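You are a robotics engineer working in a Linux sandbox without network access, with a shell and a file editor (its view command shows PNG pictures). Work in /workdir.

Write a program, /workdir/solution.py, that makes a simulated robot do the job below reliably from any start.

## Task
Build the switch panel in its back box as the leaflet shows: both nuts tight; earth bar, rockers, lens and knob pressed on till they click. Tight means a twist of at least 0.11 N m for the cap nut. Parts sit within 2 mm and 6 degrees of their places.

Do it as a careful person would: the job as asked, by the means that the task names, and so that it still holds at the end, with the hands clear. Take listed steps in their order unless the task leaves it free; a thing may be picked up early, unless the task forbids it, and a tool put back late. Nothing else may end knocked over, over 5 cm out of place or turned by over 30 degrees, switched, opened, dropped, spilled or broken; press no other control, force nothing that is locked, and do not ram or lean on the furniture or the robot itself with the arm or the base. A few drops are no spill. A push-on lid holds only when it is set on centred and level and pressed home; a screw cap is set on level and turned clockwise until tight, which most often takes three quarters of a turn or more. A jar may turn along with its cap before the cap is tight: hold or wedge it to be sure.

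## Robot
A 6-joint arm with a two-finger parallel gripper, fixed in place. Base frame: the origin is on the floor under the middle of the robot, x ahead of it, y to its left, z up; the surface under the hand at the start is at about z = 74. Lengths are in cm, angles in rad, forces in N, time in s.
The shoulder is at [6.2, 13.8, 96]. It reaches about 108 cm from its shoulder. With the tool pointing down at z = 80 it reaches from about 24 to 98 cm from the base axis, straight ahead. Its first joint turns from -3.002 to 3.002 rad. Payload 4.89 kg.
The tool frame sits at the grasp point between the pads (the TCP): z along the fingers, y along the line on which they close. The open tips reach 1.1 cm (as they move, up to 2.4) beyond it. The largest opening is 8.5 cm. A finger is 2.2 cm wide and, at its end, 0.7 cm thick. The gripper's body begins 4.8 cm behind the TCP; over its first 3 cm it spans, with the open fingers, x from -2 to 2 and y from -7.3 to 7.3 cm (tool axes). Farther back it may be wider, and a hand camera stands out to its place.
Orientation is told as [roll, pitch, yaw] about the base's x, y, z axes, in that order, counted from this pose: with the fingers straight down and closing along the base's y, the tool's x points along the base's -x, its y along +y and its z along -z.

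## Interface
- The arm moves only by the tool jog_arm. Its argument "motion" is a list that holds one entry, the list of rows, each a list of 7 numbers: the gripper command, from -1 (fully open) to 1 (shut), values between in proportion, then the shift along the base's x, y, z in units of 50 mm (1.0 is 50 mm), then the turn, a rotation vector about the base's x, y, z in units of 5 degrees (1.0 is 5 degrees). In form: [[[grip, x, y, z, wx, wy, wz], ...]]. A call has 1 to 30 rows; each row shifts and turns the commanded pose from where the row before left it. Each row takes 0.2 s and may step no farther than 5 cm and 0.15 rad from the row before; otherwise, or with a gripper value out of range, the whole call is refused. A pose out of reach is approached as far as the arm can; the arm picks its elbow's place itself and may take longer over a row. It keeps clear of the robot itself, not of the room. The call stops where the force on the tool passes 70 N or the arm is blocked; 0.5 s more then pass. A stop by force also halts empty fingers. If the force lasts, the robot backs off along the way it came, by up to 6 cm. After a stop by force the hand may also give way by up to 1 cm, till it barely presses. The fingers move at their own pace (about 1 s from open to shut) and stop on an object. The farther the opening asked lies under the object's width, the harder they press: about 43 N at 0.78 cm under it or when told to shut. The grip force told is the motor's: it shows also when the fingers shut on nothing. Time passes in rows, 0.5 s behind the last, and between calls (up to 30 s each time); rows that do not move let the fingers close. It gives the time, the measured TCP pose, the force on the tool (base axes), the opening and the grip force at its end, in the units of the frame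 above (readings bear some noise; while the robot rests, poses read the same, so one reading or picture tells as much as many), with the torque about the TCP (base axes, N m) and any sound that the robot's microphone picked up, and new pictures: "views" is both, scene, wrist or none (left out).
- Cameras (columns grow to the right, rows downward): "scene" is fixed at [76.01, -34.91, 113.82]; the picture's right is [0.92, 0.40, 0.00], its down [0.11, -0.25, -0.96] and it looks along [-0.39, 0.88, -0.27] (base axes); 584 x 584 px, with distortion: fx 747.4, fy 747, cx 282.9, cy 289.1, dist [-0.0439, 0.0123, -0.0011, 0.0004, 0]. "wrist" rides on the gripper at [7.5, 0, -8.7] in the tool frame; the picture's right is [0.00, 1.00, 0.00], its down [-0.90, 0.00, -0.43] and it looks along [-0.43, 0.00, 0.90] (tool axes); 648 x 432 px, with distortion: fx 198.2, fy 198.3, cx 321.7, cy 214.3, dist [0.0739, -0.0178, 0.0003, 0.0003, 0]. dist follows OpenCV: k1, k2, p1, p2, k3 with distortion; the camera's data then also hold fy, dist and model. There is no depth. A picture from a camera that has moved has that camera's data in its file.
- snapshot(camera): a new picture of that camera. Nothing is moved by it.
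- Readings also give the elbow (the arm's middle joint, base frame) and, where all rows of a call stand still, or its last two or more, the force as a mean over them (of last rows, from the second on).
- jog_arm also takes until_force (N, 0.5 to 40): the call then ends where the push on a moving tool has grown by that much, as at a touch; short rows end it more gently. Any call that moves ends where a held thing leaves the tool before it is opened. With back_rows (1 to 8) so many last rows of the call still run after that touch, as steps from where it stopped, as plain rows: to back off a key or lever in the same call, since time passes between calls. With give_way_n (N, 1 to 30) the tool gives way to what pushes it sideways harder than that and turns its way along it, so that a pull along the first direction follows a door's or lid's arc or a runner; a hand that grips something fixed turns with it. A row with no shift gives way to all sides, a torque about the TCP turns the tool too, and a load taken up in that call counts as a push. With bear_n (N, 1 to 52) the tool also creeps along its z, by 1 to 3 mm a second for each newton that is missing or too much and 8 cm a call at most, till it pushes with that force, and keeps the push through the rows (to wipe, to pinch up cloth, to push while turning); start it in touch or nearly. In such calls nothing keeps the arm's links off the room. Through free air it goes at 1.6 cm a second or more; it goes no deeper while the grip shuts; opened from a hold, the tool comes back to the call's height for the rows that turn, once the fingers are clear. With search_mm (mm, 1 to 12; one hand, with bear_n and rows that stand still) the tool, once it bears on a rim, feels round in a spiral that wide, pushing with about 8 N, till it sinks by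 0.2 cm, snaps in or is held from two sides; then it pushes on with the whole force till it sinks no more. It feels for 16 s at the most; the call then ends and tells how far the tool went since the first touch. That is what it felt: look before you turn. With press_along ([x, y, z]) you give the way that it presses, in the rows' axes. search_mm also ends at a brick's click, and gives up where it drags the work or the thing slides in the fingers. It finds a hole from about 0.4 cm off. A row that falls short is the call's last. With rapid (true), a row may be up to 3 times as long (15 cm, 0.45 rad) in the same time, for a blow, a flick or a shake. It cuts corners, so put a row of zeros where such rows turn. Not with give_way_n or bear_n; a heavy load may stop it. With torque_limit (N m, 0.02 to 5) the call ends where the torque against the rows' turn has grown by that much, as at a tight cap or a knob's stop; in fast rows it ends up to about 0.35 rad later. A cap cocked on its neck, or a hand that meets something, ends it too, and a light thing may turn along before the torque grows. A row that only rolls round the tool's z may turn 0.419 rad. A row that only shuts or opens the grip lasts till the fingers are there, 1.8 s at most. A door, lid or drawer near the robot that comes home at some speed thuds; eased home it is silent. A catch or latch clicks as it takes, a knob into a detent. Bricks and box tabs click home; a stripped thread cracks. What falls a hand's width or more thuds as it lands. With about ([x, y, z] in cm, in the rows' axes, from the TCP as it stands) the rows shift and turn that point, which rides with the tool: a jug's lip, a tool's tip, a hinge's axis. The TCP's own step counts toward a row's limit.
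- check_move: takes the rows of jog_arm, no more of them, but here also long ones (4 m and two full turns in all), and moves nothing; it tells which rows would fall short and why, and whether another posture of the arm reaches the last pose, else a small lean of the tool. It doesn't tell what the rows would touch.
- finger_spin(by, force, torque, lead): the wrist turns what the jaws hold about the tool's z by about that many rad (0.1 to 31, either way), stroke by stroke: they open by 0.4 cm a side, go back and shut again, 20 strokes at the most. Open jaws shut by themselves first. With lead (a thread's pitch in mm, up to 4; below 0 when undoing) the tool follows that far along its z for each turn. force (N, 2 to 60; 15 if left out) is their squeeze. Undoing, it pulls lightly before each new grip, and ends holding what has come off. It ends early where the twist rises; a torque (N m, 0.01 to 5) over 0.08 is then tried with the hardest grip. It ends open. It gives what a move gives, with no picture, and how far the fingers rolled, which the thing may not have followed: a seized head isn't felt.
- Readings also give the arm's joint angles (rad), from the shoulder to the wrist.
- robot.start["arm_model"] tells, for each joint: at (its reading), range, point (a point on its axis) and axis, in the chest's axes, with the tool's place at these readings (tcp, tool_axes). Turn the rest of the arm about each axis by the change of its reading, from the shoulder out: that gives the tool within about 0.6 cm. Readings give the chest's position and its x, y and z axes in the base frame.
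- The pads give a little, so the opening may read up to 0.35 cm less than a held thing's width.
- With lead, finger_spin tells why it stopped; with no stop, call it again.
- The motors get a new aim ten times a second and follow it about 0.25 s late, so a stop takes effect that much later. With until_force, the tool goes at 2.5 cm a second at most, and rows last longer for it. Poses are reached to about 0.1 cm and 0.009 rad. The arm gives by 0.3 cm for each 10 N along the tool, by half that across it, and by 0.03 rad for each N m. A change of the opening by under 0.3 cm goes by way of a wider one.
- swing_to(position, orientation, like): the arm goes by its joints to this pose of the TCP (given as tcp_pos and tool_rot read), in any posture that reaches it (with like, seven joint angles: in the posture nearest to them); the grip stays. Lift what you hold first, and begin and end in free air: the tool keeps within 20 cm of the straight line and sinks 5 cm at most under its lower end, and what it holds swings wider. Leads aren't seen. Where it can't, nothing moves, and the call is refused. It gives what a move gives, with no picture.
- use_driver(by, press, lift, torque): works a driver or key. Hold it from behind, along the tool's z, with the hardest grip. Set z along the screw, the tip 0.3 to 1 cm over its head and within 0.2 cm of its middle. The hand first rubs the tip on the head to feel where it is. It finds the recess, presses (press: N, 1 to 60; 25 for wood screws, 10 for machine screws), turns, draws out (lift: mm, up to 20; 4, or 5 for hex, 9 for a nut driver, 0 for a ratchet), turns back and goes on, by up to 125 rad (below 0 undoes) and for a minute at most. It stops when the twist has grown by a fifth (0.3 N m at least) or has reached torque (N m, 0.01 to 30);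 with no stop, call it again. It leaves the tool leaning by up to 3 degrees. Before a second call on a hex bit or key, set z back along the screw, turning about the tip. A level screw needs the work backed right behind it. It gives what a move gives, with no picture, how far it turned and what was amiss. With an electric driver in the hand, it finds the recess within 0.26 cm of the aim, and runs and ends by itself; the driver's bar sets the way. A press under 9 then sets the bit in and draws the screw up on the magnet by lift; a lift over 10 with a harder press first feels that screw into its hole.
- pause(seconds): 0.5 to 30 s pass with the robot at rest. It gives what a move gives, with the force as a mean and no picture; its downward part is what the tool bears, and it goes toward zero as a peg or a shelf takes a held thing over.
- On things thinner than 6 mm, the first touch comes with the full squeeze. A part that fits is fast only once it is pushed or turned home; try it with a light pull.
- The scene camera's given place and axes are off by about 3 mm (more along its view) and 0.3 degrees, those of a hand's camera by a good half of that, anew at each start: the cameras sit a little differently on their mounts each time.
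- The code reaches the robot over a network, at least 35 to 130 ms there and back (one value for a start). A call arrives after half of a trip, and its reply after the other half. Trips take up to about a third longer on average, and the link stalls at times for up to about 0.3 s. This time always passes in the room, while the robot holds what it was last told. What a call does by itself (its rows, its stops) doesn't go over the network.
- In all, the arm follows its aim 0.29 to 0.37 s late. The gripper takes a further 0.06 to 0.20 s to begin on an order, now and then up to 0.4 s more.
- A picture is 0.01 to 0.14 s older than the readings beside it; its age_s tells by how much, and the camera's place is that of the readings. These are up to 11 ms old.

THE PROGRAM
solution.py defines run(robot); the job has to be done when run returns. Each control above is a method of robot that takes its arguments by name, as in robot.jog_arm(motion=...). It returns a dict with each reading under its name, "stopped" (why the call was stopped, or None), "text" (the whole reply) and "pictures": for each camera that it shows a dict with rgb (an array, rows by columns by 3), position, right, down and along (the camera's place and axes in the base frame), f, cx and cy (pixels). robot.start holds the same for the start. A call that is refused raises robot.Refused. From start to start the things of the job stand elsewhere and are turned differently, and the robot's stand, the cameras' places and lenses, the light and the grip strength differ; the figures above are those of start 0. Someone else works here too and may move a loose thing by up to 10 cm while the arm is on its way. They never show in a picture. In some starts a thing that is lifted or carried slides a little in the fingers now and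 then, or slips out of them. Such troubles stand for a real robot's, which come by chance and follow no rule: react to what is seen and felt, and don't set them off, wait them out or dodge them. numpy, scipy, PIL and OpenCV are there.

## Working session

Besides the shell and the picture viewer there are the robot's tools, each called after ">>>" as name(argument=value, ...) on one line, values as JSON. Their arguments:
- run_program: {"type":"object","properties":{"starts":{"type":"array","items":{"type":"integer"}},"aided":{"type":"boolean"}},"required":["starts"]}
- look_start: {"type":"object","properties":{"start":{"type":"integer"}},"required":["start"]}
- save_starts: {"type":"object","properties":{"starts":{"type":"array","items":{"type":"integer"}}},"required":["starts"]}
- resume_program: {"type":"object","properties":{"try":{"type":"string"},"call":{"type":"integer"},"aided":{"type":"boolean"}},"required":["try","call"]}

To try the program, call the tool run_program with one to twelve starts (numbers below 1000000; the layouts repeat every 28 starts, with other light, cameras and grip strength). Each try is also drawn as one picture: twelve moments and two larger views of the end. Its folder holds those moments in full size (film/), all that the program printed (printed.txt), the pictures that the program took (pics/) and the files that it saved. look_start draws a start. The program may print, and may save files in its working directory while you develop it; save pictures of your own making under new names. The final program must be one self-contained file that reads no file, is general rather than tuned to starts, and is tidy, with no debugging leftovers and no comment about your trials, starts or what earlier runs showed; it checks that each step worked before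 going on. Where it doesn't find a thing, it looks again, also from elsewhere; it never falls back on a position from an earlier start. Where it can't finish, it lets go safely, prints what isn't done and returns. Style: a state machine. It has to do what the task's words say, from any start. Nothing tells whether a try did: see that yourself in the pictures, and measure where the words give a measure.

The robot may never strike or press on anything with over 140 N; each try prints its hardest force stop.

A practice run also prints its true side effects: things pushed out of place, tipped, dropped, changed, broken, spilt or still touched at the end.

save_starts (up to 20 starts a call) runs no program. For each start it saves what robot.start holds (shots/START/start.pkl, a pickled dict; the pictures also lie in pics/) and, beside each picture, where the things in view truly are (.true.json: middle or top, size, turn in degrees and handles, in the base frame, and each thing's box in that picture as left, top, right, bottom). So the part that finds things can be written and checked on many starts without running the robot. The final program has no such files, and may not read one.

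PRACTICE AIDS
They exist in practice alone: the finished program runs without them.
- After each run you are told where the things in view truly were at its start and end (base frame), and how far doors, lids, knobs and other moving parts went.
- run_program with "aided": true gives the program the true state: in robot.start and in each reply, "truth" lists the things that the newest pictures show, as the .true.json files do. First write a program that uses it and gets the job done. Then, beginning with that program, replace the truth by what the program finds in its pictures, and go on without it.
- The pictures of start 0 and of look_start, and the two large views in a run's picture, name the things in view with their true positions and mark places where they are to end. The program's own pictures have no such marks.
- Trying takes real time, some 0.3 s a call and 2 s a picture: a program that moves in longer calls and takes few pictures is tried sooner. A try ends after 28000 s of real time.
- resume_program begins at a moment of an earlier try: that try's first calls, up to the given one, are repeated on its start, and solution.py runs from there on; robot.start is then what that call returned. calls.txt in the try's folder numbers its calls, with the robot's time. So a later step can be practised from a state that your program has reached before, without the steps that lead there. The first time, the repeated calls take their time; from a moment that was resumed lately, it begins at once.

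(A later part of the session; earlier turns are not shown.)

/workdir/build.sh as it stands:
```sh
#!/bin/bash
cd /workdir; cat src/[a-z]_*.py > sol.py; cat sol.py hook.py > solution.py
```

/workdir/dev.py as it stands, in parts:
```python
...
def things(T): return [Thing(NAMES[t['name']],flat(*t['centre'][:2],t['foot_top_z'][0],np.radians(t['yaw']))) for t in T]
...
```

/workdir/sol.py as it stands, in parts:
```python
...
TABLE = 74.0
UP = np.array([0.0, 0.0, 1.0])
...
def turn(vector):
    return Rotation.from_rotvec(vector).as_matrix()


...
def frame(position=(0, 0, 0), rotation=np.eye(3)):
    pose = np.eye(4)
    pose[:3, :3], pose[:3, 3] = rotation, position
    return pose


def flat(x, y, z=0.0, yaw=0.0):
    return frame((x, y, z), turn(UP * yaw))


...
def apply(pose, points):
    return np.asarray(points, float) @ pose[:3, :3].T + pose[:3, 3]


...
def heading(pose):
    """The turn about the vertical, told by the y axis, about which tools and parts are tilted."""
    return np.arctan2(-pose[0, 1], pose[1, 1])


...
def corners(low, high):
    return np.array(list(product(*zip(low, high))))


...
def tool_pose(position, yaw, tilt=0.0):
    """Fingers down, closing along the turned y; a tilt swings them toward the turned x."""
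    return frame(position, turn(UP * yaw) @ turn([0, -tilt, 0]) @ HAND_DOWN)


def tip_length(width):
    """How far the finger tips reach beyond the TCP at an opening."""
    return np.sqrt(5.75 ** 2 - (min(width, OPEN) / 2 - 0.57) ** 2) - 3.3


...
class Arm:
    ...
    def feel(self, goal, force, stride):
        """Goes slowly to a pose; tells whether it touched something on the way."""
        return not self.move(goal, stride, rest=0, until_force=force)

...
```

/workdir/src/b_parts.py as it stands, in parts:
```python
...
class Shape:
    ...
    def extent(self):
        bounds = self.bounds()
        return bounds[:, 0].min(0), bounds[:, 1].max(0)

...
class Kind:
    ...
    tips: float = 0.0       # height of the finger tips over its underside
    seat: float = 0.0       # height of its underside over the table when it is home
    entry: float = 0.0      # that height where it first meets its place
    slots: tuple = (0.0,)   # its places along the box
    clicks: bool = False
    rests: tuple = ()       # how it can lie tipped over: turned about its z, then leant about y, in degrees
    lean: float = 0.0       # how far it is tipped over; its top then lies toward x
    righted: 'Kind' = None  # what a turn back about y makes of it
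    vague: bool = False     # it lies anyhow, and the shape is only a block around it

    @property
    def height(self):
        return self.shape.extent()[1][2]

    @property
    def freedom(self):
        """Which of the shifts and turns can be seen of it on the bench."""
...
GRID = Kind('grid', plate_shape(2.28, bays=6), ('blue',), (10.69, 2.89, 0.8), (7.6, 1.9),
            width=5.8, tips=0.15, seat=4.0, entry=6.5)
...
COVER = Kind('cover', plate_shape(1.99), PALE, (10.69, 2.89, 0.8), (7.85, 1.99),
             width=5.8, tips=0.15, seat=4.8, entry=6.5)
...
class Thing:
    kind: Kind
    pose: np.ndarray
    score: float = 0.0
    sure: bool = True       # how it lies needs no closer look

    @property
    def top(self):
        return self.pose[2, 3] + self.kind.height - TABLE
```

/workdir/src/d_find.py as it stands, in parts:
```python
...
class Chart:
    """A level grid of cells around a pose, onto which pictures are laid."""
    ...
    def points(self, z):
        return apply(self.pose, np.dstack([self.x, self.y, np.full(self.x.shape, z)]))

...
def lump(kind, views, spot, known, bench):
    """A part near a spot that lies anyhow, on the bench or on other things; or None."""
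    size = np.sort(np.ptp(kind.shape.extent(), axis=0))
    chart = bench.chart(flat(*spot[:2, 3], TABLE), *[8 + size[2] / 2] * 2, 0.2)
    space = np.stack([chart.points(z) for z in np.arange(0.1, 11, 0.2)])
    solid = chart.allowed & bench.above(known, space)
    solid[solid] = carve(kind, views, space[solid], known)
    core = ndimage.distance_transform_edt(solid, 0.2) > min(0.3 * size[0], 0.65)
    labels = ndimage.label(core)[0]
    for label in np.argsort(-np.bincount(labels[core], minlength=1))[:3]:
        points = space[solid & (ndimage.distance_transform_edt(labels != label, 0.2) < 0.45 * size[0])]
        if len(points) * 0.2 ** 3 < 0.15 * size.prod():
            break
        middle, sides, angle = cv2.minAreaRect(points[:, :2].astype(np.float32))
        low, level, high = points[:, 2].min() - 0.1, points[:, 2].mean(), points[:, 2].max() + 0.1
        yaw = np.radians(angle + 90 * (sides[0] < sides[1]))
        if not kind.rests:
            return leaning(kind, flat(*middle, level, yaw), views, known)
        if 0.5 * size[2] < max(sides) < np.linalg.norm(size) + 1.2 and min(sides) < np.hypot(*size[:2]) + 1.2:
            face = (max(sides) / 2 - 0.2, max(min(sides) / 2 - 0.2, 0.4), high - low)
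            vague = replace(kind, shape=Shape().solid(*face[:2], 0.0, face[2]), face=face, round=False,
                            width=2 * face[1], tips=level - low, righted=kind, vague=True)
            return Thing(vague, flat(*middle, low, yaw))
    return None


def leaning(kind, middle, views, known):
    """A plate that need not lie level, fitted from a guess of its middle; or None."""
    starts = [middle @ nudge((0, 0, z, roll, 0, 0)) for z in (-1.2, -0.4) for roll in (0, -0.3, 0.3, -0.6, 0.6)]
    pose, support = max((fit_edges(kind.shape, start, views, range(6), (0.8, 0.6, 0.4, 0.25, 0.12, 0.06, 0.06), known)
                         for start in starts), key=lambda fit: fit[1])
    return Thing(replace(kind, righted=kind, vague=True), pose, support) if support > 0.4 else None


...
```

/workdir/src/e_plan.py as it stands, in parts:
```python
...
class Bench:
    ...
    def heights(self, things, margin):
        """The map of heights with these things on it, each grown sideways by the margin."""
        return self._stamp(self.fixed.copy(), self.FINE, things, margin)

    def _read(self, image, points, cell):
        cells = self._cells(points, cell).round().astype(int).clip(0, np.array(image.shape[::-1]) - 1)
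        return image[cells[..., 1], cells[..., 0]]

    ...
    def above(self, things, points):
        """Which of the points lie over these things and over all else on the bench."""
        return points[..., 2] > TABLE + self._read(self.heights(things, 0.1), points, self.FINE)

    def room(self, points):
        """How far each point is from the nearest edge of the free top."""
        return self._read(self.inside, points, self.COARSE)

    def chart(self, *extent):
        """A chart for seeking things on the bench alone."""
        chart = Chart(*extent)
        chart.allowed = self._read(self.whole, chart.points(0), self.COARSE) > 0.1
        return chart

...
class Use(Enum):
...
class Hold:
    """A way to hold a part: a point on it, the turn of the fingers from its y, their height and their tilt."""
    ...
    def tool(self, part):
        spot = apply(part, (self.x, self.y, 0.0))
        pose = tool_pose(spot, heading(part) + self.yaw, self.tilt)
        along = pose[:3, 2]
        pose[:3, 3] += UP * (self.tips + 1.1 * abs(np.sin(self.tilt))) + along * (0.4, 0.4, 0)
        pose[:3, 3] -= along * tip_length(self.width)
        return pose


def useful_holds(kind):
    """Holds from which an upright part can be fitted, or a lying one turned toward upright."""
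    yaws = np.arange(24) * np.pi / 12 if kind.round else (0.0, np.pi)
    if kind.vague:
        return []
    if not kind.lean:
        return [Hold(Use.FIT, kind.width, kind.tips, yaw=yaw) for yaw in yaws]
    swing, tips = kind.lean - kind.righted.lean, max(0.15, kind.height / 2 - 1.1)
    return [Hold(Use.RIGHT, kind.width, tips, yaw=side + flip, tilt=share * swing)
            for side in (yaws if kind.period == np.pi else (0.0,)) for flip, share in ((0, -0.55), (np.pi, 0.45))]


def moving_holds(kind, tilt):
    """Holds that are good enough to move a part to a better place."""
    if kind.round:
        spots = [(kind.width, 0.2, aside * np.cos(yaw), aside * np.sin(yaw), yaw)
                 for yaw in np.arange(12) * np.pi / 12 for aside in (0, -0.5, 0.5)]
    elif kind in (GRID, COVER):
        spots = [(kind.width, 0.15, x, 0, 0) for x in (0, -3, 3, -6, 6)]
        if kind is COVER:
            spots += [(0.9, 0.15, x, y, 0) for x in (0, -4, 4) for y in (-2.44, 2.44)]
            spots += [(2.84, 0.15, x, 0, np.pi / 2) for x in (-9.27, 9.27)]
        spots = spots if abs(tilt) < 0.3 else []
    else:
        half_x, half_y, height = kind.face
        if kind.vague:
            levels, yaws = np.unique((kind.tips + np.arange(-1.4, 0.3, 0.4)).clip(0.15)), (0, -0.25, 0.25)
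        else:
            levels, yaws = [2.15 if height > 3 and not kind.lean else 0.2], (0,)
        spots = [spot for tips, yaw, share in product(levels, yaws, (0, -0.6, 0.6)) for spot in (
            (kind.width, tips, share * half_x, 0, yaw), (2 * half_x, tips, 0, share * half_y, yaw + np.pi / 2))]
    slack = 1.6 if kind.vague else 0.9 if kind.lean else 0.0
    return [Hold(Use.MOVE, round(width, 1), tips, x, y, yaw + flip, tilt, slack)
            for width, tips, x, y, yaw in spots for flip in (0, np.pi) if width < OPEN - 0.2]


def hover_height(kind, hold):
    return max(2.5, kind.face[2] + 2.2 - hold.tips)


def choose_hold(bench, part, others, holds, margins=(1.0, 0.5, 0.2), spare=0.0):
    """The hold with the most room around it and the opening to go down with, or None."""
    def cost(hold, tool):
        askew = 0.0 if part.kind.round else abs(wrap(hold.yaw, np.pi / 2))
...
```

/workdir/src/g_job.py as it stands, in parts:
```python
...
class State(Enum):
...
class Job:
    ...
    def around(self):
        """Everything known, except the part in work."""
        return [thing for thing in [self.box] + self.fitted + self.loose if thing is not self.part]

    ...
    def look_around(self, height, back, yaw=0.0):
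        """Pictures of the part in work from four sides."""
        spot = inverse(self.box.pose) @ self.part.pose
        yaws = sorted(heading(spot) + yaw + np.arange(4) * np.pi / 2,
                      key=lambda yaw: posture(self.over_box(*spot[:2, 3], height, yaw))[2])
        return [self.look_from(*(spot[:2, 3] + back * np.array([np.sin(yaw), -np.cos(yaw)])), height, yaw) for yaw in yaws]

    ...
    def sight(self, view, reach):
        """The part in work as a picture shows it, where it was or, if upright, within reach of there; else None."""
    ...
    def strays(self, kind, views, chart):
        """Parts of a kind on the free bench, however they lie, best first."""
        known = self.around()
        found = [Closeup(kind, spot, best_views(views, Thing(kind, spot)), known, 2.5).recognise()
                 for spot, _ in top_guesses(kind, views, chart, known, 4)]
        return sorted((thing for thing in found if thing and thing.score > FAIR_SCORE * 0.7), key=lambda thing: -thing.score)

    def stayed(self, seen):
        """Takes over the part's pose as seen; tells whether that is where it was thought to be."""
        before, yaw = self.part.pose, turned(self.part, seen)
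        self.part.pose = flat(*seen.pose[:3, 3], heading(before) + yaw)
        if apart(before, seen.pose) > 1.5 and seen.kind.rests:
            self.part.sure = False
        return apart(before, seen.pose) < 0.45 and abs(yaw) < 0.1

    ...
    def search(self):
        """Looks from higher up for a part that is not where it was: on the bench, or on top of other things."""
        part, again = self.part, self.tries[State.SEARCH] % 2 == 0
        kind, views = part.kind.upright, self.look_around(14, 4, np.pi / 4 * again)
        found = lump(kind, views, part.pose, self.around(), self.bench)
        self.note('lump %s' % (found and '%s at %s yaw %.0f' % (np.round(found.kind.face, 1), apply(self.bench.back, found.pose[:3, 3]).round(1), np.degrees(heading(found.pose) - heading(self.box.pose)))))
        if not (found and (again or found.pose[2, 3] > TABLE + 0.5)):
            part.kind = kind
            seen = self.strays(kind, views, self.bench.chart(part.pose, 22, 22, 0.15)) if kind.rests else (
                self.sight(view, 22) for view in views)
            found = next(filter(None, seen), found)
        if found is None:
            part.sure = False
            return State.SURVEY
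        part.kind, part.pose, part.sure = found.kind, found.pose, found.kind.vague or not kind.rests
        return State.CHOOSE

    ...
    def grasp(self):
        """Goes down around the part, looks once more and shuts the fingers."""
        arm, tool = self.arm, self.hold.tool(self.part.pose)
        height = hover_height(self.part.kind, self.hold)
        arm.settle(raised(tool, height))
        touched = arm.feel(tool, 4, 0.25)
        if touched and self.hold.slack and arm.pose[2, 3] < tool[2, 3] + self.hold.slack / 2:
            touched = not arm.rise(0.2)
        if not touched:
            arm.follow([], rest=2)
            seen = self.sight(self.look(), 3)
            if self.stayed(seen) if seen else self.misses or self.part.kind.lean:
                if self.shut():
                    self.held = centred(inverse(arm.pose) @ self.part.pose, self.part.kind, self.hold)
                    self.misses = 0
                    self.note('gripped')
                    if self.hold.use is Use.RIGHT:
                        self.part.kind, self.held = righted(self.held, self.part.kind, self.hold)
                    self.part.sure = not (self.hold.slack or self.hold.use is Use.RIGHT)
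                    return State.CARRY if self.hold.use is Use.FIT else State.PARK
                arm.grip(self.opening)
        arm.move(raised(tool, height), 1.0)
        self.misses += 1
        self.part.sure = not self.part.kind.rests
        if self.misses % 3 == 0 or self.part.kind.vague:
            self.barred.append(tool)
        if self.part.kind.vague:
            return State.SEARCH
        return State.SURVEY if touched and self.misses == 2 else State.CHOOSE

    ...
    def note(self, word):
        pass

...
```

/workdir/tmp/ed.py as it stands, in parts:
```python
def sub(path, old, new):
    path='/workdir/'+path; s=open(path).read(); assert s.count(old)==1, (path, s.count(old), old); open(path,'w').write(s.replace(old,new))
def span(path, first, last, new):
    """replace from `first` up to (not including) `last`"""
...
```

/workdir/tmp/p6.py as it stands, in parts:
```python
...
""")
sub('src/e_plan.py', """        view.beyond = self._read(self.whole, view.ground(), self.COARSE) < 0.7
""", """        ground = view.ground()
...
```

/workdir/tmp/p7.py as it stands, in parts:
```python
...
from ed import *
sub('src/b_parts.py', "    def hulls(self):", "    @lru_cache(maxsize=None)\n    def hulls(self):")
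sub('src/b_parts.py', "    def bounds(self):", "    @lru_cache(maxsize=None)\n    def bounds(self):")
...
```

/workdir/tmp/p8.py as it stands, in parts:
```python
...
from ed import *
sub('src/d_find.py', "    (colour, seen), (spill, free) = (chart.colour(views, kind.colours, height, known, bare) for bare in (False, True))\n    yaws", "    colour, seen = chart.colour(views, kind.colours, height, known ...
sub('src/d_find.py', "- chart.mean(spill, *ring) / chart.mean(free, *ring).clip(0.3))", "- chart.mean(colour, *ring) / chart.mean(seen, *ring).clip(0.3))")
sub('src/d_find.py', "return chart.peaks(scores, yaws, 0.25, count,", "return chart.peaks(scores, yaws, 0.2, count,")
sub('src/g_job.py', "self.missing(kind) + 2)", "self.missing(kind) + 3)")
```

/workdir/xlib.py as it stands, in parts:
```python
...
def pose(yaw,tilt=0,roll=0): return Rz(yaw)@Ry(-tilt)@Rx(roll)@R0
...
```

```bash
cd /workdir; cat hook.py; cat tmp/dropper2.py; cat tmp/lumpdata.py; cat tmp/ed.py; cat tmp/short.sh tmp/d2.sh; ls runs | tail -30
```

```text
# ---- development hooks
import pickle, time, traceback
np.set_printoptions(suppress=True, linewidth=200)
LOG = []
def _d(a, b):
    d = inverse(a) @ b
    return '%s %s' % (d[:3, 3].round(2), np.degrees(Rotation.from_matrix(d[:3, :3]).as_rotvec()).round(1))
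def _lie(k):
    up = next((u for u in LEAFLET if u.name == k.name), None)
    return lying(up).index(k) if up and k in lying(up) else None
class Spy:
    def __init__(s, rb): s.rb = rb; s.start = rb.start; s.Refused = rb.Refused; s.n = 0; s.truth = None
    def __getattr__(s, k):
        f = getattr(s.rb, k)
        def g(**kw):
            r = f(**kw); s.n += 1
            if r.get('truth'): s.truth = r['truth']
            h = [l for l in r['text'].splitlines() if l.startswith('heard')]
            st = r['stopped'] if r['stopped'] and 'as much as was asked' not in r['stopped'] else ''
            if st or h: print('   [%d] %s F%s w%.2f %s' % (s.n, st.split(';')[0][:110], r['ft_force'], r['width'], h))
            return r
        return g
class Dev(Job):
    def __init__(s, robot):
        super().__init__(robot); look = s.arm.look
        def spy():
            v = look()
            LOG.append(dict(n=robot.n, state=s.now, tool=v.tool, width=v.width, mount=s.arm.mount, held=s.held, truth=robot.truth,
                            tint=s.arm.tint, lie=s.part and _lie(s.part.kind), lies=[_lie(t.kind) for t in s.around()], part=s.part and (s.part.kind.name, s.part.pose), box=s.box.pose, slot=s.steps[0][1] if s.steps else None,
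                            known=[(t.kind.name, t.pose) for t in s.around()]))
            return v
        s.arm.look = spy
        for st in State:
            n = st.name.lower()
            if hasattr(s, n): setattr(s, n, s.wrap(n, getattr(s, n)))
    def wrap(s, n, f):
        def g():
            s.now = n; r = f()
            if n == 'survey':
                print('box', s.box.pose[:3, 3].round(2), np.degrees(heading(s.box.pose)).round(2), 'mount', _d(np.eye(4), s.arm.mount), [(t.kind.name[:3], round(float(t.score), 2)) for t in s.loose])
            if n == 'choose' and r is State.APPROACH:
                h = s.hold; print('[%d] t%.0f %s @%s %s' % (s.robot.n, s.arm.reply['t'], s.part.kind.name, apply(s.bench.back, s.part.pose[:3, 3])[:2].round(1), 'fit' if h.use is Use.FIT else '%s w%.1f tilt %.2f' % (h.use.name, h.width, h.tilt)), s.opening)
            elif (n, r.name) not in (('approach', 'GRASP'), ('grasp', 'CARRY'), ('carry', 'INSERT'), ('insert', 'TIGHTEN'), ('tighten', 'RELEASE'), ('grasp', 'PARK'), ('park', 'CHOOSE'), ('choose', 'EXAMINE'), ('examine', 'CHOOSE'), ('insert', 'RELEASE'), ('release', 'CHOOSE')): print('  [%d] %s -> %s' % (s.robot.n, n, r.name))
            return r
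        return g
    def note(s, word):
        if word == 'gripped': s.now = 'gripped'; s.arm.look(); return
        if s.held is None: print('   ' + word + (s.truth_line() if word.startswith('examined') else '')); return
        print('   %s left %.2f off %s F%s' % (word, s.height_left(), (inverse(s.place(0)) @ s.arm.pose @ s.held)[:2, 3].round(2), s.arm.reply['ft_force']))
    def truth_line(s):
        n = s.part.kind.name; c = s.part.pose[:3, 3]
        T = [t for t in s.robot.truth or [] if t['name'] == {'dimmer': 'dimmer module', 'lamp': 'lamp module', 'switch': 'switch module', 'outlet': 'outlet module', 'lens': 'lamp lens', 'knob': 'dimmer knob', 'grid': 'module grid', 'cover': 'cover plate'}.get(n, n)]
        if not T: return ' no truth'
        t = min(T, key=lambda t: np.linalg.norm(t['centre'] - c)); return ' | true tilt %s at %s d %.1f' % (t['tilt'], apply(inverse(s.box.pose), t['centre']).round(1), np.linalg.norm((t['centre'] - c)[:2]))
    def crowded(s, v):
        c = super().crowded(v)
        if c > .05: print('   crowded %.2f' % c)
        return c
    def lost(s):
        t = s.arm.reply['t']; print('   LOST at', (inverse(s.box.pose) @ s.arm.pose @ (np.eye(4) if s.held is None else s.held))[:3, 3].round(1), 'from', apply(inverse(s.box.pose), s.part.pose[:3, 3]).round(1))
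        return super().lost()
def run(robot):
    t = time.time(); spy = Spy(robot)
    try: globals().get('Trial', Dev)(spy).run()
    except Exception: traceback.print_exc(); print(traceback.format_exc())
    pickle.dump(LOG, open('log.pkl', 'wb'))
    print(' ' * 2400)
    print('calls', spy.n, 'real %.0f' % (time.time() - t), 'cpu %.0f' % time.process_time())

class Trial(Dev):
    todo = None
    def carry(s):
        if s.todo is None:
            s.rng = np.random.default_rng(int(s.overview.image.sum())); w = np.array([1, 1, 1, .5, .5, .5, .3, .15, .15, .15, .15, .15, .15, .15])
            s.todo = [0, 1] + list(2 + s.rng.choice(14, 3, replace=False, p=w / w.sum()))
        step = 16 - len(s.steps)
        if step in s.todo:
            s.todo.remove(step); arm = s.arm; kind = s.part.kind
            goal = s.fitting_tool(max(kind.entry, 4.2) + 1.0); back = arm.aim[:3, 3] - goal[:3, 3]; back[2] = 0
            d = s.rng.uniform(0, 4.5); off = back / np.linalg.norm(back) * d
            yaw = s.rng.uniform(-.12, .12) * d; low = 7.5 if step < 2 else 7.1 + (step > 5) * 1.0
            goal = frame(goal[:3, 3] + off + UP * max(0, min(d, 1) * (low - max(kind.entry, 4.2) - 1.0)), turn(UP * yaw) @ goal[:3, :3])
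            if s.travel(goal) and s.holding():
                print('DROP', kind.name, 'd %.1f' % d); arm.grip(s.hold.width + 1.5)
            return s.lost()
        return super().carry()
    def note(s, word):
        if word.startswith('lump'): print('   ' + word + s.truth_line()); return
        super().note(word)
import sys; sys.path.insert(0,'.')
from dev import *
import dev,os
# first search after each loss: views, known, truth
def cases(run):
    f='tmp/lump_%s.pkl'%run
    if not os.path.exists(f):
        L=log(run); out=[]
        for i,e in enumerate(L[:-3]):
            if e['state']=='search' and L[i-1]['state'] in('gripped','carry','release','grasp') and all(x['state']=='search' for x in L[i:i+4]):
                G=L[i:i+4]; k=KINDS[e['part'][0]]; known=lknown(e)
                T=[t for x in G for t in x['truth'] or [] if NAMES.get(t['name']) is k and all(o.kind.upright is not k or np.linalg.norm(apply(o.pose,(0,0,k.height/2))-t['centre'])>.9 for o in known)]
                if T: out.append(dict(id='%s/%d'%(run[1:3]+run[9:],e['n']),i=i,t=min(T,key=lambda t:np.linalg.norm((t['centre']-e['part'][1][:3,3])[:2]))))
        pickle.dump(out,open(f,'wb'))
    out=pickle.load(open(f,'rb')); L=log(run)
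    for c in out:
        G=L[c['i']:c['i']+4]; e=G[0]; c.update(V=[mview(x) for x in G],known=lknown(e),kind=KINDS[e['part'][0]],spot=e['part'][1],box=e['box'],bench=dev._B[run])
    return out
def show(c,h):
    B=inverse(c['box']); s='%s %s true %s tilt %s yaw %.0f'%(c['id'],c['kind'].name,apply(B,c['t']['centre']).round(1),c['t']['tilt'],np.degrees(wrap(np.radians(c['t']['yaw'])-heading(c['box']),np.pi)))
    if h: s+=' | face %s mid %s tilt %.0f yaw %.0f sc %.2f'%(np.round(h.kind.face,1),apply(B@h.pose,(0,0,h.kind.tips)).round(1),np.degrees(np.arccos(h.pose[2,2].clip(-1,1))),np.degrees(wrap(heading(h.pose)-heading(c['box']),np.pi)),h.score)
    return s
def one(run):
    out=[]
    for c in cases(run):
        if ONLY and c['kind'].name not in ONLY: continue
        t=time.time(); h=lump(c['kind'],c['V'],c['spot'],c['known'],c['bench']); s=show(c,h)+' %.0fs'%(time.time()-t)
        if h and os.environ.get('HOLD'):
            ch=choose_moving_hold(c['bench'],h,c['known']); s+='\n      '+(ch and 'w%.1f tips %.1f x%.1f y%.1f yaw %.2f tilt %.2f open %.1f'%(ch[0].width,ch[0].tips+h.pose[2,3]-TABLE,ch[0].x,ch[0].y,ch[0].yaw,ch[0].tilt,ch[1]) or 'NO HOLD')
        out.append(s)
    return out
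ONLY=[x for x in os.environ.get('ONLY','').split(',') if x]
if __name__=='__main__':
    from multiprocessing import Pool
    cv2.setNumThreads(1)
    with Pool(2) as P:
        for l in P.imap(one,[r.split('/')[-1] for r in sys.argv[1:]]):
            if l: print('\n'.join(l),flush=True)
def sub(path, old, new):
    path='/workdir/'+path; s=open(path).read(); assert s.count(old)==1, (path, s.count(old), old); open(path,'w').write(s.replace(old,new))
def span(path, first, last, new):
    """replace from `first` up to (not including) `last`"""
    path='/workdir/'+path; s=open(path).read(); assert s.count(first)==1,(first,s.count(first)); a=s.index(first); b=s.index(last,a+1) if last else len(s); open(path,'w').write(s[:a]+new+s[b:])
#!/bin/bash
# unusual lines only
for r in "$@"; do echo "== $r"; grep -v "^ *$" runs/$r/printed.txt | grep -E "DROP|LOST|examined|RIGHT|->|no room|refused|blocked|Not fitted|crowded|Trace|Error|searched|left the tool" | grep -v -E "WITHDRAW|DONE|locate -> SURVEY" | cut -c1-${W:-140}; done
#!/bin/bash
# usage: d2.sh RUN FROMPATTERN COUNT
grep -v "^ *$" runs/$1/printed.txt | grep -v "held \|over left\|touch left\|pressed left\|seat \|^box\|slipped out\|-> SEARCH\|search -> CHOOSE\|snap\|shut on nothing\|spun\|probe\|torque asked" | sed -n "/$2/,\$p" | head -$3 | cut -c1-${W:-125}
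018_start59
018_start61
018_start64
018_start70
018_start71
018_start75
018_start76
018_start78
019_start58
019_start59
019_start70
019_start79
019_start80
019_start81
019_start82
019_start83
019_start84
019_start85
019_start86
019_start88
020_start87
020_start89
020_start90
020_start91
020_start92
020_start93
020_start94
020_start95
020_start96
020_start97
```

```bash
cd /workdir; cp -r src src_v20; cat > tmp/e21.py <<'EOF'
from ed import *
span('src/e_plan.py', "        spot = apply(part, (self.x, self.y, 0.0))", "\n\ndef useful_holds", """        pose = tool_pose((self.x, self.y, self.tips + 1.1 * abs(np.sin(self.tilt))), self.yaw, self.tilt)
        pose[:3, 3] += pose[:3, 2] * (np.array([0.4, 0.4, 0.0]) - tip_length(self.width))
        return part @ pose
""")
span('src/e_plan.py', "    if kind.round:\n        spots", "    else:\n        half_x, half_y, height", """    slack = 1.6 if kind.vague else 0.9 if kind.lean else 0.0
    if kind.round:
        spots = [(kind.width, 0.2, aside * np.cos(yaw), aside * np.sin(yaw), yaw)
                 for yaw in np.arange(12) * np.pi / 12 for aside in (0, -0.5, 0.5)]
    elif kind.upright in (GRID, COVER):
        end = 2.84 if kind.upright is COVER else 3.08       # from the opening to the plate's end
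        spots = [(kind.width, 0.15, x, 0, 0) for x in (0, -3, 3, -6, 6)]
        spots += [(end, 0.15, side * (kind.face[0] - end / 2), 0, np.pi / 2) for side in (-1, 1)]
        if kind.upright is COVER:
            spots += [(0.9, 0.15, x, y, 0) for x in (0, -4, 4) for y in (-2.44, 2.44)]
        spots, slack = spots if abs(tilt) < 0.3 else [], min(slack, 0.6)
""")
sub('src/e_plan.py', "    slack = 1.6 if kind.vague else 0.9 if kind.lean else 0.0\n    return [Hold(Use.MOVE", "    return [Hold(Use.MOVE")
sub('src/e_plan.py', '''        """Which of the points lie over these things and over all else on the bench."""
        return points[..., 2] > TABLE + self._read(self.heights(things, 0.1), points, self.FINE)''', '''        """Which of the points lie over the free top, and higher than these things."""
        return (self.room(points) > 0.5) & (points[..., 2] > TABLE + self._read(self.heights(things, 0.1), points, self.FINE))''')
sub('src/b_parts.py', "        return self.pose[2, 3] + self.kind.height - TABLE", "        return apply(self.pose, corners(*self.kind.shape.extent()))[:, 2].max() - TABLE")
sub('src/b_parts.py', "    vague: bool = False     # it lies anyhow, and the shape is only a block around it", "    vague: bool = False     # it lies anyhow; but for a plate, the shape is only a block around it")
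sub('src/d_find.py', """    chart = bench.chart(flat(*spot[:2, 3], TABLE), *[8 + size[2] / 2] * 2, 0.2)""", """    chart = Chart(flat(*spot[:2, 3], TABLE), *[8 + size[2] / 2] * 2, 0.2)""")
sub('src/d_find.py', "    solid = chart.allowed & bench.above(known, space)", "    solid = bench.above(known, space)")
sub('src/d_find.py', """    return Thing(replace(kind, righted=kind, vague=True), pose, support) if support > 0.4 else None
""", """    plate = Thing(replace(kind, righted=kind, vague=True), pose, support)
    if plate.top < kind.height + 0.3:
        plate = Thing(kind, flat(*pose[:2, 3], TABLE, heading(pose)), support)
    return plate if support > 0.4 else None
""")
sub('src/g_job.py', "        self.part.pose = flat(*seen.pose[:3, 3], heading(before) + yaw)", "        self.part.pose = frame(seen.pose[:3, 3], turn(UP * yaw) @ before[:3, :3])")
span('src/g_job.py', "        part, again = self.part, self.tries[State.SEARCH] % 2 == 0", "        part.kind, part.pose, part.sure = found.kind", """        part, again = self.part, self.tries[State.SEARCH] % 2 == 0
        kind, views = part.kind.upright, self.look_around(14, 4, np.pi / 4 * again)
        found = lump(kind, views, part.pose, self.around(), self.bench) if part.handled else None
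        self.note('lump %s' % (found and '%s at %s yaw %.0f' % (np.round(found.kind.face, 1), apply(self.bench.back, found.pose[:3, 3]).round(1), np.degrees(heading(found.pose) - heading(self.box.pose)))))
        if not (found and (again or not kind.rests or found.pose[2, 3] > TABLE + 0.5)):
            part.kind = kind
            seen = self.strays(kind, views, self.bench.chart(part.pose, 22, 22, 0.15)) if kind.rests else (
                self.sight(view, 22) for view in views)
            found = next(filter(None, seen), found)
        if found is None:
            part.sure = False
            return State.SEARCH if part.handled and not again else State.SURVEY
""")
sub('src/b_parts.py', "    sure: bool = True       # how it lies needs no closer look\n", "    sure: bool = True       # how it lies needs no closer look\n    handled: bool = False   # the fingers have been at it, so it may lie anyhow\n")
sub('src/g_job.py', "        touched = arm.feel(tool, 4, 0.25)\n        if touched and self.hold.slack", "        touched, self.part.handled = arm.feel(tool, 4, 0.25), True\n        if touched and self.hold.slack")
EOF
cd tmp && python3 e21.py && cd .. && ./build.sh && time HOLD=1 python3 tmp/lumpdata.py runs/020_* 2>&1 | cut -c1-170
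```

```text
2087/37 earth bar true [ 2.9 -0.6  1.9] tilt 90 yaw -10 | face [3.7 0.9 4. ] mid [ 2.8 -0.5  2.6] tilt 0 yaw -10 sc 0.00 4s
      NO HOLD
2089/38 earth bar true [0.8 0.1 1.8] tilt 5 yaw 2 | face [3.7 0.9 3.8] mid [0.9 0.1 2.4] tilt 0 yaw -0 sc 0.00 4s
      w7.4 tips 1.8 x0.0 y0.0 yaw 4.71 tilt 0.00 open 8.5
2089/100 grid true [ 0.3 -7.9  0.4] tilt 0 yaw 1 | face [10.7  2.9  0.8] mid [ 0.4 -7.9  0.1] tilt 0 yaw 0 sc 0.95 30s
      w3.1 tips 0.2 x9.1 y0.0 yaw 4.71 tilt 0.00 open 4.7
2090/50 earth bar true [ 0.3 -0.   2. ] tilt 0 yaw 4 | face [3.7 0.9 3.8] mid [0.3 0.1 2.6] tilt 0 yaw 3 sc 0.00 4s
      w7.4 tips 1.6 x0.0 y0.0 yaw 4.71 tilt 0.00 open 8.5
2090/112 grid true [-0.   0.1  4.4] tilt 0 yaw -0 | face [10.7  2.9  0.8] mid [-0.   0.1  4.2] tilt 0 yaw -0 sc 0.86 35s
      w3.1 tips 4.2 x-9.1 y0.0 yaw 4.71 tilt 0.00 open 4.7
2090/130 grid true [-0.   0.1  4.4] tilt 0 yaw -0 | face [10.7  2.9  0.8] mid [-0.   0.   4.2] tilt 0 yaw -0 sc 0.85 38s
      w3.1 tips 4.2 x-9.1 y0.0 yaw 4.71 tilt 0.00 open 4.7
2090/227 switch true [-0.2 -0.7  7.8] tilt 0 yaw 8 | face [2.5 1.5 5. ] mid [-0.3 -0.5  8.5] tilt 0 yaw -76 sc 0.00 15s
      w3.1 tips 7.1 x0.0 y0.0 yaw 0.00 tilt 0.00 open 4.7
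2090/290 switch true [-0.2 -0.7  7.8] tilt 0 yaw 8 | face [2.6 1.5 5. ] mid [-0.4 -0.5  8.5] tilt 0 yaw -75 sc 0.00 15s
      w3.0 tips 7.1 x0.0 y0.0 yaw 0.00 tilt 0.00 open 4.6
2091/39 earth bar true [4.1 1.5 1.7] tilt 120 yaw 1 | face [3.8 0.8 3.4] mid [4.2 1.4 2.2] tilt 0 yaw -0 sc 0.00 4s
      NO HOLD
2092/37 earth bar true [2.2 1.6 1.7] tilt 31 yaw 1 | face [3.6 0.7 3.4] mid [2.3 1.4 2.4] tilt 0 yaw 1 sc 0.00 3s
      w7.2 tips 2.2 x0.0 y0.4 yaw 4.71 tilt 0.00 open 8.5
2092/101 grid true [ 1.5 -1.7  4.4] tilt 0 yaw -11 | face [10.7  2.9  0.8] mid [ 1.5 -1.7  4.2] tilt 0 yaw -11 sc 0.93 38s
      w5.8 tips 4.2 x-3.0 y0.0 yaw 0.00 tilt 0.00 open 7.4
2093/38 earth bar true [4.3 1.7 1.7] tilt 114 yaw -0 | face [3.7 0.7 3.6] mid [4.3 1.4 2.3] tilt 0 yaw -0 sc 0.00 5s
      NO HOLD
2093/137 earth bar true [4.3 1.7 1.7] tilt 114 yaw -0 2s
2093/156 earth bar true [4.3 1.7 1.7] tilt 114 yaw -0 2s
2093/173 earth bar true [4.3 1.7 1.7] tilt 114 yaw -0 2s
2093/209 earth bar true [4.3 1.7 1.7] tilt 114 yaw -0 2s
2094/38 earth bar true [2.9 1.7 1.4] tilt 90 yaw -0 | face [3.6 0.6 3.6] mid [2.9 1.5 2.3] tilt 0 yaw -0 sc 0.00 3s
      NO HOLD
2094/136 earth bar true [2.9 1.7 1.4] tilt 90 yaw -0 2s
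2094/172 earth bar true [2.9 1.7 1.4] tilt 90 yaw -0 2s
2095/38 earth bar true [ 1.4 -0.3  1.8] tilt 96 yaw -4 | face [3.7 0.9 3.8] mid [ 1.5 -0.3  2.5] tilt 0 yaw -5 sc 0.00 4s
      w7.4 tips 2.3 x0.0 y0.0 yaw 4.71 tilt 0.00 open 8.5
2095/56 earth bar true [ 0.9 -0.2  1.9] tilt 90 yaw -3 | face [3.7 0.9 4. ] mid [ 1.  -0.2  2.5] tilt 0 yaw -4 sc 0.00 4s
      w7.4 tips 1.9 x0.0 y0.0 yaw 4.71 tilt 0.00 open 8.5
2095/147 grid true [ 0.9 -6.3  1.1] tilt 14 yaw -0 | face [10.7  2.9  0.8] mid [ 1.  -6.3  0.8] tilt 14 yaw -0 sc 0.92 31s
      w3.1 tips 0.8 x-9.1 y0.0 yaw 4.71 tilt 0.00 open 4.7
2096/39 earth bar true [ 2.9 -0.   1.9] tilt 7 yaw -0 | face [3.7 0.9 3.8] mid [2.8 0.1 2.5] tilt 0 yaw -0 sc 0.00 5s
      NO HOLD
2096/136 earth bar true [ 2.9 -0.   1.9] tilt 7 yaw -0 2s
2096/172 earth bar true [ 2.9 -0.   1.9] tilt 7 yaw -0 2s
2096/208 earth bar true [ 2.9 -0.   1.9] tilt 7 yaw -0 2s
2097/38 earth bar true [-0.   0.2  1.7] tilt 54 yaw -0 | face [3.7 0.9 3.2] mid [0.1 0.1 2.1] tilt 0 yaw -0 sc 0.00 5s
      w7.4 tips 1.5 x0.0 y0.0 yaw 4.71 tilt 0.00 open 8.5
2097/211 grid true [-0.3 -8.4  0.4] tilt 0 yaw 2 | face [10.7  2.9  0.8] mid [-0.3 -8.3  0.1] tilt 0 yaw 2 sc 0.93 24s
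      w3.1 tips 0.2 x9.1 y0.0 yaw 4.71 tilt 0.00 open 4.7
real	3m51.727s
user	7m8.710s
sys	0m6.152s
```

```bash
cd /workdir; cat > tmp/e22.py <<'EOF'
from ed import *
span('src/e_plan.py', "        spots = [(kind.width, 0.15, x, 0, 0) for x in (0, -3, 3, -6, 6)]", "    else:\n        half_x, half_y, height", """        spots = [(kind.width, x, 0, 0) for x in (0, -3, 3, -6, 6)]
        spots += [(end, side * (kind.face[0] - end / 2), 0, np.pi / 2) for side in (-1, 1)]
        if kind.upright is COVER:
            spots += [(0.9, x, y, 0) for x in (0, -4, 4) for y in (-2.44, 2.44)]
        levels, slack = ((0.15, 0.3), 0.6) if kind.vague else ((0.15,), 0.0)
        spots = [(width, tips, *rest) for tips in levels for width, *rest in spots if abs(tilt) < 0.3]
""")
EOF
cd tmp && python3 e22.py && cd .. && ./build.sh && sed -n '/^def moving_holds/,/^def hover/p' sol.py; python3 -c "import sol"
```

```text
def moving_holds(kind, tilt):
    """Holds that are good enough to move a part to a better place."""
    slack = 1.6 if kind.vague else 0.9 if kind.lean else 0.0
    if kind.round:
        spots = [(kind.width, 0.2, aside * np.cos(yaw), aside * np.sin(yaw), yaw)
                 for yaw in np.arange(12) * np.pi / 12 for aside in (0, -0.5, 0.5)]
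    elif kind.upright in (GRID, COVER):
        end = 2.84 if kind.upright is COVER else 3.08       # from the opening to the plate's end
        spots = [(kind.width, x, 0, 0) for x in (0, -3, 3, -6, 6)]
        spots += [(end, side * (kind.face[0] - end / 2), 0, np.pi / 2) for side in (-1, 1)]
        if kind.upright is COVER:
            spots += [(0.9, x, y, 0) for x in (0, -4, 4) for y in (-2.44, 2.44)]
        levels, slack = ((0.15, 0.3), 0.6) if kind.vague else ((0.15,), 0.0)
        spots = [(width, tips, *rest) for tips in levels for width, *rest in spots if abs(tilt) < 0.3]
    else:
        half_x, half_y, height = kind.face
        if kind.vague:
            levels, yaws = np.unique((kind.tips + np.arange(-1.4, 0.3, 0.4)).clip(0.15)), (0, -0.25, 0.25)
        else:
            levels, yaws = [2.15 if height > 3 and not kind.lean else 0.2], (0,)
        spots = [spot for tips, yaw, share in product(levels, yaws, (0, -0.6, 0.6)) for spot in (
            (kind.width, tips, share * half_x, 0, yaw), (2 * half_x, tips, 0, share * half_y, yaw + np.pi / 2))]
    return [Hold(Use.MOVE, round(width, 1), tips, x, y, yaw + flip, tilt, slack)
            for width, tips, x, y, yaw in spots for flip in (0, np.pi) if width < OPEN - 0.2]


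def hover_height(kind, hold):
```

>>> run_program(starts=[98,99,100,101,102,103,104,105,106,107,108,109], aided=true)

```text
start 98: the program ran to its end; ended at 1147 s after 387 calls; force stops 0; side effects: none; picture: runs/021_start98/film.png
truly, at the start (base frame, cm): module grid middle [42.6, 51.6, 74.4], turned -41.0 degrees; lamp module middle [34.4, 48.5, 76.1], turned -128.0 degrees; switch module middle [27.7, 70.0, 75.7], turned 64.0 degrees; switch module middle [25.5, 88.1, 75.7], turned 37.0 degrees; switch module middle [21.4, 75.3, 75.7], turned -32.0 degrees; dimmer module middle [38.4, 84.2, 76.2], turned 137.0 degrees; outlet module middle [23.8, 82.0, 75.7], turned -172.0 degrees; cover plate middle [51.4, 71.7, 74.4], turned 141.0 degrees; earth bar middle [66.6, 56.3, 74.7], turned 2.0 degrees; cap nut middle [27.0, 61.3, 74.8], turned 1.0 degrees; cap nut middle [67.1, 40.2, 74.8], turned 79.0 degrees; rocker middle [61.8, 50.7, 74.7], turned -80.0 degrees; rocker middle [73.3, 51.8, 74.7], turned -55.0 degrees; rocker middle [43.4, 40.2, 74.7], turned -179.0 degrees; lamp lens middle [51.3, 36.5, 74.6], turned -4.0 degrees; dimmer knob middle [61.2, 38.1, 74.7], turned -76.0 degrees
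truly, at the end (base frame, cm): module grid middle [46.3, 64.7, 78.4], turned 135.0 degrees; lamp module middle [41.8, 69.2, 78.8], turned -45.0 degrees; switch module middle [47.3, 63.7, 78.4], turned 135.0 degrees; switch module middle [43.6, 67.5, 78.4], turned 135.0 degrees; switch module middle [45.4, 65.6, 78.4], turned -45.0 degrees; dimmer module middle [49.1, 62.0, 78.9], turned 135.0 degrees; outlet module middle [51.0, 60.1, 78.4], turned 135.0 degrees; cover plate middle [46.4, 64.7, 79.2], turned 135.0 degrees; cap nut middle [53.2, 57.9, 80.4], turned -130.0 degrees; cap nut middle [39.6, 71.5, 80.4], turned 166.0 degrees; rocker middle [45.4, 65.6, 80.4], turned -45.0 degrees; rocker middle [47.3, 63.7, 80.4], turned 135.0 degrees; rocker middle [43.6, 67.5, 80.4], turned -45.0 degrees; lamp lens middle [41.8, 69.2, 80.8], turned 101.0 degrees; dimmer knob middle [49.1, 62.0, 80.9], turned -139.0 degrees; back box middle [46.4, 64.7, 77.4], turned -45.0 degrees
 [385] choose -> WITHDRAW
  [387] withdraw -> DONE
The panel is built.
                                                                                                                                                                                                                                                                                                                                                                                                                                                                                                                                                                                                                                                                                                                                                                                                                                                                                                                                                                                                                                                                                                                                                                                                                                                                                                                                                                                      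                                                                                                                                                                                                                                                                                                                                                                                                                                                                                                                                                                                                                                                                                                                                                                                                                                                                                                                                                                                                                                                                                                          
calls 387 real 1697 cpu 120

start 99: the program ran to its end; ended at 1102 s after 380 calls; force stops 0; side effects: none; picture: runs/021_start99/film.png
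truly, at the start (base frame, cm): module grid middle [28.7, 46.1, 74.4], turned -48.0 degrees; lamp module middle [29.3, 74.7, 76.1], turned -56.0 degrees; switch module middle [23.6, 77.9, 75.7], turned -136.0 degrees; switch module middle [19.3, 69.8, 75.7], turned 3.0 degrees; switch module middle [35.3, 89.8, 75.7], turned 133.0 degrees; dimmer module middle [6.3, 71.5, 76.2], turned -126.0 degrees; outlet module middle [12.2, 74.6, 75.7], turned 70.0 degrees; cover plate middle [44.6, 66.5, 74.4], turned -43.0 degrees; earth bar middle [32.0, 55.1, 74.7], turned 137.0 degrees; cap nut middle [41.0, 42.9, 74.8], turned 125.0 degrees; cap nut middle [42.6, 37.8, 74.8], turned -109.0 degrees; rocker middle [50.6, 37.9, 74.7], turned 150.0 degrees; rocker middle [58.0, 43.2, 74.7], turned -86.0 degrees; rocker middle [62.2, 32.8, 74.7], turned 158.0 degrees; lamp lens middle [42.5, 31.9, 74.6], turned -17.0 degrees; dimmer knob middle [46.1, 27.8, 74.7], turned 141.0 degrees
truly, at the end (base frame, cm): module grid middle [39.2, 57.7, 78.4], turned -45.0 degrees; lamp module middle [34.7, 62.2, 78.8], turned -45.0 degrees; switch module middle [36.5, 60.4, 78.4], turned -45.0 degrees; switch module middle [38.3, 58.6, 78.4], turned 135.0 degrees; switch module middle [40.2, 56.7, 78.4], turned 135.0 degrees; dimmer module middle [42.0, 54.9, 78.9], turned -45.0 degrees; outlet module middle [43.9, 53.1, 78.4], turned -45.0 degrees; cover plate middle [39.3, 57.7, 79.2], turned -45.0 degrees; cap nut middle [32.5, 64.4, 80.4], turned -179.0 degrees; cap nut middle [46.1, 50.9, 80.4], turned 154.0 degrees; rocker middle [36.5, 60.4, 80.4], turned -45.0 degrees; rocker middle [38.3, 58.6, 80.4], turned -45.0 degrees; rocker middle [40.2, 56.7, 80.4], turned -45.0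 degrees; lamp lens middle [34.7, 62.2, 80.8], turned 88.0 degrees; dimmer knob middle [42.0, 54.9, 80.9], turned 81.0 degrees; back box middle [39.3, 57.7, 77.4], turned -45.0 degrees
 [378] choose -> WITHDRAW
  [380] withdraw -> DONE
The panel is built.
                                                                                                                                                                                                                                                                                                                                                                                                                                                                                                                                                                                                                                                                                                                                                                                                                                                                                                                                                                                                                                                                                                                                                                                                                                                                                                                                                                                                                                                                                                                                                                                                                                                                                                                                                                                                                                                                                                                                                                                                                                                                                                                                                                                                                                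                                                                                                                                                                                                                                                                
calls 380 real 1732 cpu 113

start 100: the program ran to its end; ended at 1052 s after 367 calls; force stops 0; side effects: none; picture: runs/021_start100/film.png
truly, at the start (base frame, cm): module grid middle [30.1, 49.4, 74.4], turned -50.0 degrees; lamp module middle [15.8, 71.0, 76.1], turned 17.0 degrees; switch module middle [7.9, 82.9, 75.7], turned 44.0 degrees; switch module middle [8.9, 75.9, 75.7], turned 156.0 degrees; switch module middle [-1.5, 73.7, 75.7], turned -107.0 degrees; dimmer module middle [9.9, 66.1, 76.2], turned -107.0 degrees; outlet module middle [3.0, 69.4, 75.7], turned 149.0 degrees; cover plate middle [40.2, 69.8, 74.4], turned 135.0 degrees; earth bar middle [62.3, 47.6, 74.7], turned 45.0 degrees; cap nut middle [49.1, 57.9, 74.8], turned -139.0 degrees; cap nut middle [42.0, 47.1, 74.8], turned 118.0 degrees; rocker middle [42.7, 34.9, 74.7], turned 122.0 degrees; rocker middle [49.8, 40.4, 74.7], turned 73.0 degrees; rocker middle [25.2, 43.8, 74.7], turned -162.0 degrees; lamp lens middle [18.4, 61.6, 74.6], turned -157.0 degrees; dimmer knob middle [45.5, 44.0, 74.7], turned 59.0 degrees
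truly, at the end (base frame, cm): module grid middle [32.2, 64.8, 78.4], turned -45.0 degrees; lamp module middle [27.6, 69.4, 78.8], turned 135.0 degrees; switch module middle [29.4, 67.5, 78.4], turned 135.0 degrees; switch module middle [33.1, 63.9, 78.4], turned 135.0 degrees; switch module middle [31.3, 65.8, 78.4], turned -45.0 degrees; dimmer module middle [35.0, 62.0, 78.9], turned -45.0 degrees; outlet module middle [36.8, 60.2, 78.4], turned 135.0 degrees; cover plate middle [32.2, 64.7, 79.2], turned -45.0 degrees; cap nut middle [39.0, 57.9, 80.4], turned -66.0 degrees; cap nut middle [25.4, 71.5, 80.4], turned -108.0 degrees; rocker middle [29.4, 67.5, 80.4], turned -45.0 degrees; rocker middle [31.3, 65.8, 80.4], turned 135.0 degrees; rocker middle [33.1, 63.9, 80.4], turned -45.0 degrees; lamp lens middle [27.6, 69.4, 80.8], turned -82.0 degrees; dimmer knob middle [35.0, 62.0, 80.9], turned 165.0 degrees; back box middle [32.2, 64.7, 77.4], turned -45.0 degrees
 [365] choose -> WITHDRAW
  [367] withdraw -> DONE
The panel is built.
                                                                                                                                                                                                                                                                                                                                                                                                                                                                                                                                                                                                                                                                                                                                                                                                                                                                                                                                                                                                                                                                                                                                                                                                                                                                                                                                                                                       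                                                                                                                                                                                                                                                                                                                                                                                                                                                                                                                                                                                                                                                                                                                                                                                                                                                                                                                                                                                                                                                                                                         
calls 367 real 1627 cpu 110

start 101: the program ran to its end; ended at 1098 s after 383 calls; force stops 0; side effects: none; picture: runs/021_start101/film.png
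truly, at the start (base frame, cm): module grid middle [25.7, 52.5, 74.4], turned -51.0 degrees; lamp module middle [1.4, 72.2, 76.1], turned -33.0 degrees; switch module middle [11.5, 72.1, 75.7], turned -96.0 degrees; switch module middle [11.5, 62.8, 75.7], turned 20.0 degrees; switch module middle [17.1, 78.3, 75.7], turned 95.0 degrees; dimmer module middle [-3.1, 77.1, 76.2], turned 6.0 degrees; outlet module middle [18.9, 96.6, 75.7], turned 33.0 degrees; cover plate middle [38.4, 70.8, 74.4], turned 136.0 degrees; earth bar middle [49.8, 34.2, 74.7], turned -117.0 degrees; cap nut middle [48.8, 50.2, 74.8], turned -144.0 degrees; cap nut middle [17.3, 50.7, 74.8], turned -83.0 degrees; rocker middle [52.5, 48.0, 74.7], turned 133.0 degrees; rocker middle [40.3, 37.8, 74.7], turned -151.0 degrees; rocker middle [43.2, 28.4, 74.7], turned -12.0 degrees; lamp lens middle [32.6, 55.8, 74.6], turned -125.0 degrees; dimmer knob middle [45.0, 52.8, 74.7], turned -71.0 degrees
truly, at the end (base frame, cm): module grid middle [32.2, 64.7, 78.4], turned -45.0 degrees; lamp module middle [27.6, 69.3, 78.8], turned -45.0 degrees; switch module middle [29.4, 67.5, 78.4], turned -45.0 degrees; switch module middle [31.3, 65.6, 78.4], turned 135.0 degrees; switch module middle [33.2, 63.8, 78.4], turned 135.0 degrees; dimmer module middle [35.0, 61.9, 78.9], turned 135.0 degrees; outlet module middle [36.8, 60.1, 78.4], turned 135.0 degrees; cover plate middle [32.2, 64.7, 79.2], turned -45.0 degrees; cap nut middle [25.4, 71.5, 80.4], turned 0.0 degrees; cap nut middle [39.0, 58.0, 80.4], turned -28.0 degrees; rocker middle [29.4, 67.5, 80.4], turned -44.0 degrees; rocker middle [31.3, 65.6, 80.4], turned -45.0 degrees; rocker middle [33.2, 63.8, 80.4], turned 135.0 degrees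; lamp lens middle [27.6, 69.3, 80.8], turned -34.0 degrees; dimmer knob middle [35.0, 61.9, 80.9], turned 19.0 degrees; back box middle [32.2, 64.8, 77.4], turned -45.0 degrees
 [381] choose -> WITHDRAW
  [383] withdraw -> DONE
The panel is built.
                                                                                                                                                                                                                                                                                                                                                                                                                                                                                                                                                                                                                                                                                                                                                                                                                                                                                                                                                                                                                                                                                                                                                                                                                                                                                                                                                                                                                                                                                                                                                                                                                                                                                                                                                                                                                                                                                                                                                                                                                                                                                                                                                                                                                                       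                                                                                                                                                                                                                                                         
calls 383 real 1674 cpu 110

start 102: the program ran to its end; ended at 1139 s after 388 calls; force stops 0; side effects: none; picture: runs/021_start102/film.png
truly, at the start (base frame, cm): module grid middle [23.2, 59.5, 74.4], turned -44.0 degrees; lamp module middle [23.2, 83.1, 76.1], turned -63.0 degrees; switch module middle [10.7, 70.1, 75.7], turned 98.0 degrees; switch module middle [2.0, 74.2, 75.7], turned -45.0 degrees; switch module middle [15.8, 85.7, 75.7], turned -74.0 degrees; dimmer module middle [17.4, 74.6, 76.2], turned 44.0 degrees; outlet module middle [4.9, 90.6, 75.7], turned 87.0 degrees; cover plate middle [36.5, 74.0, 74.4], turned -47.0 degrees; earth bar middle [42.2, 38.6, 74.7], turned 179.0 degrees; cap nut middle [30.8, 42.9, 74.8], turned -32.0 degrees; cap nut middle [48.2, 48.7, 74.8], turned -104.0 degrees; rocker middle [55.0, 57.2, 74.7], turned 121.0 degrees; rocker middle [57.5, 41.1, 74.7], turned -24.0 degrees; rocker middle [50.6, 42.1, 74.7], turned 10.0 degrees; lamp lens middle [43.8, 27.4, 74.6], turned -129.0 degrees; dimmer knob middle [52.2, 61.9, 74.7], turned 139.0 degrees
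truly, at the end (base frame, cm): module grid middle [32.1, 64.7, 78.4], turned -45.0 degrees; lamp module middle [27.5, 69.3, 78.8], turned -45.0 degrees; switch module middle [33.0, 63.9, 78.4], turned 135.0 degrees; switch module middle [29.4, 67.5, 78.4], turned -45.0 degrees; switch module middle [31.2, 65.6, 78.4], turned -45.0 degrees; dimmer module middle [34.9, 62.0, 78.9], turned 135.0 degrees; outlet module middle [36.7, 60.2, 78.4], turned 135.0 degrees; cover plate middle [32.1, 64.7, 79.2], turned 135.0 degrees; cap nut middle [25.4, 71.5, 80.4], turned 41.0 degrees; cap nut middle [39.0, 57.9, 80.4], turned -42.0 degrees; rocker middle [31.2, 65.6, 80.4], turned 136.0 degrees; rocker middle [29.4, 67.5, 80.4], turned 135.0 degrees; rocker middle [33.0, 63.9, 80.4], turned 135.0 degrees; lamp lens middle [27.5, 69.3, 80.8], turned -9.0 degrees; dimmer knob middle [34.9, 62.0, 80.9], turned -131.0 degrees; back box middle [32.2, 64.7, 77.4], turned -45.0 degrees
 [386] choose -> WITHDRAW
  [388] withdraw -> DONE
The panel is built.
                                                                                                                                                                                                                                                                                                                                                                                                                                                                                                                                                                                                                                                                                                                                                                                                                                                                                                                                                                                                                                                                                                                                                                                                                                                                                                                                                                                         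                                                                                                                                                                                                                                                                                                                                                                                                                                                                                                                                                                                                                                                                                                                                                                                                                                                                                                                                                                                                                                                                                                       
calls 388 real 1712 cpu 115

start 103: the program ran to its end; ended at 1191 s after 420 calls; force stops 0; side effects: none; picture: runs/021_start103/film.png
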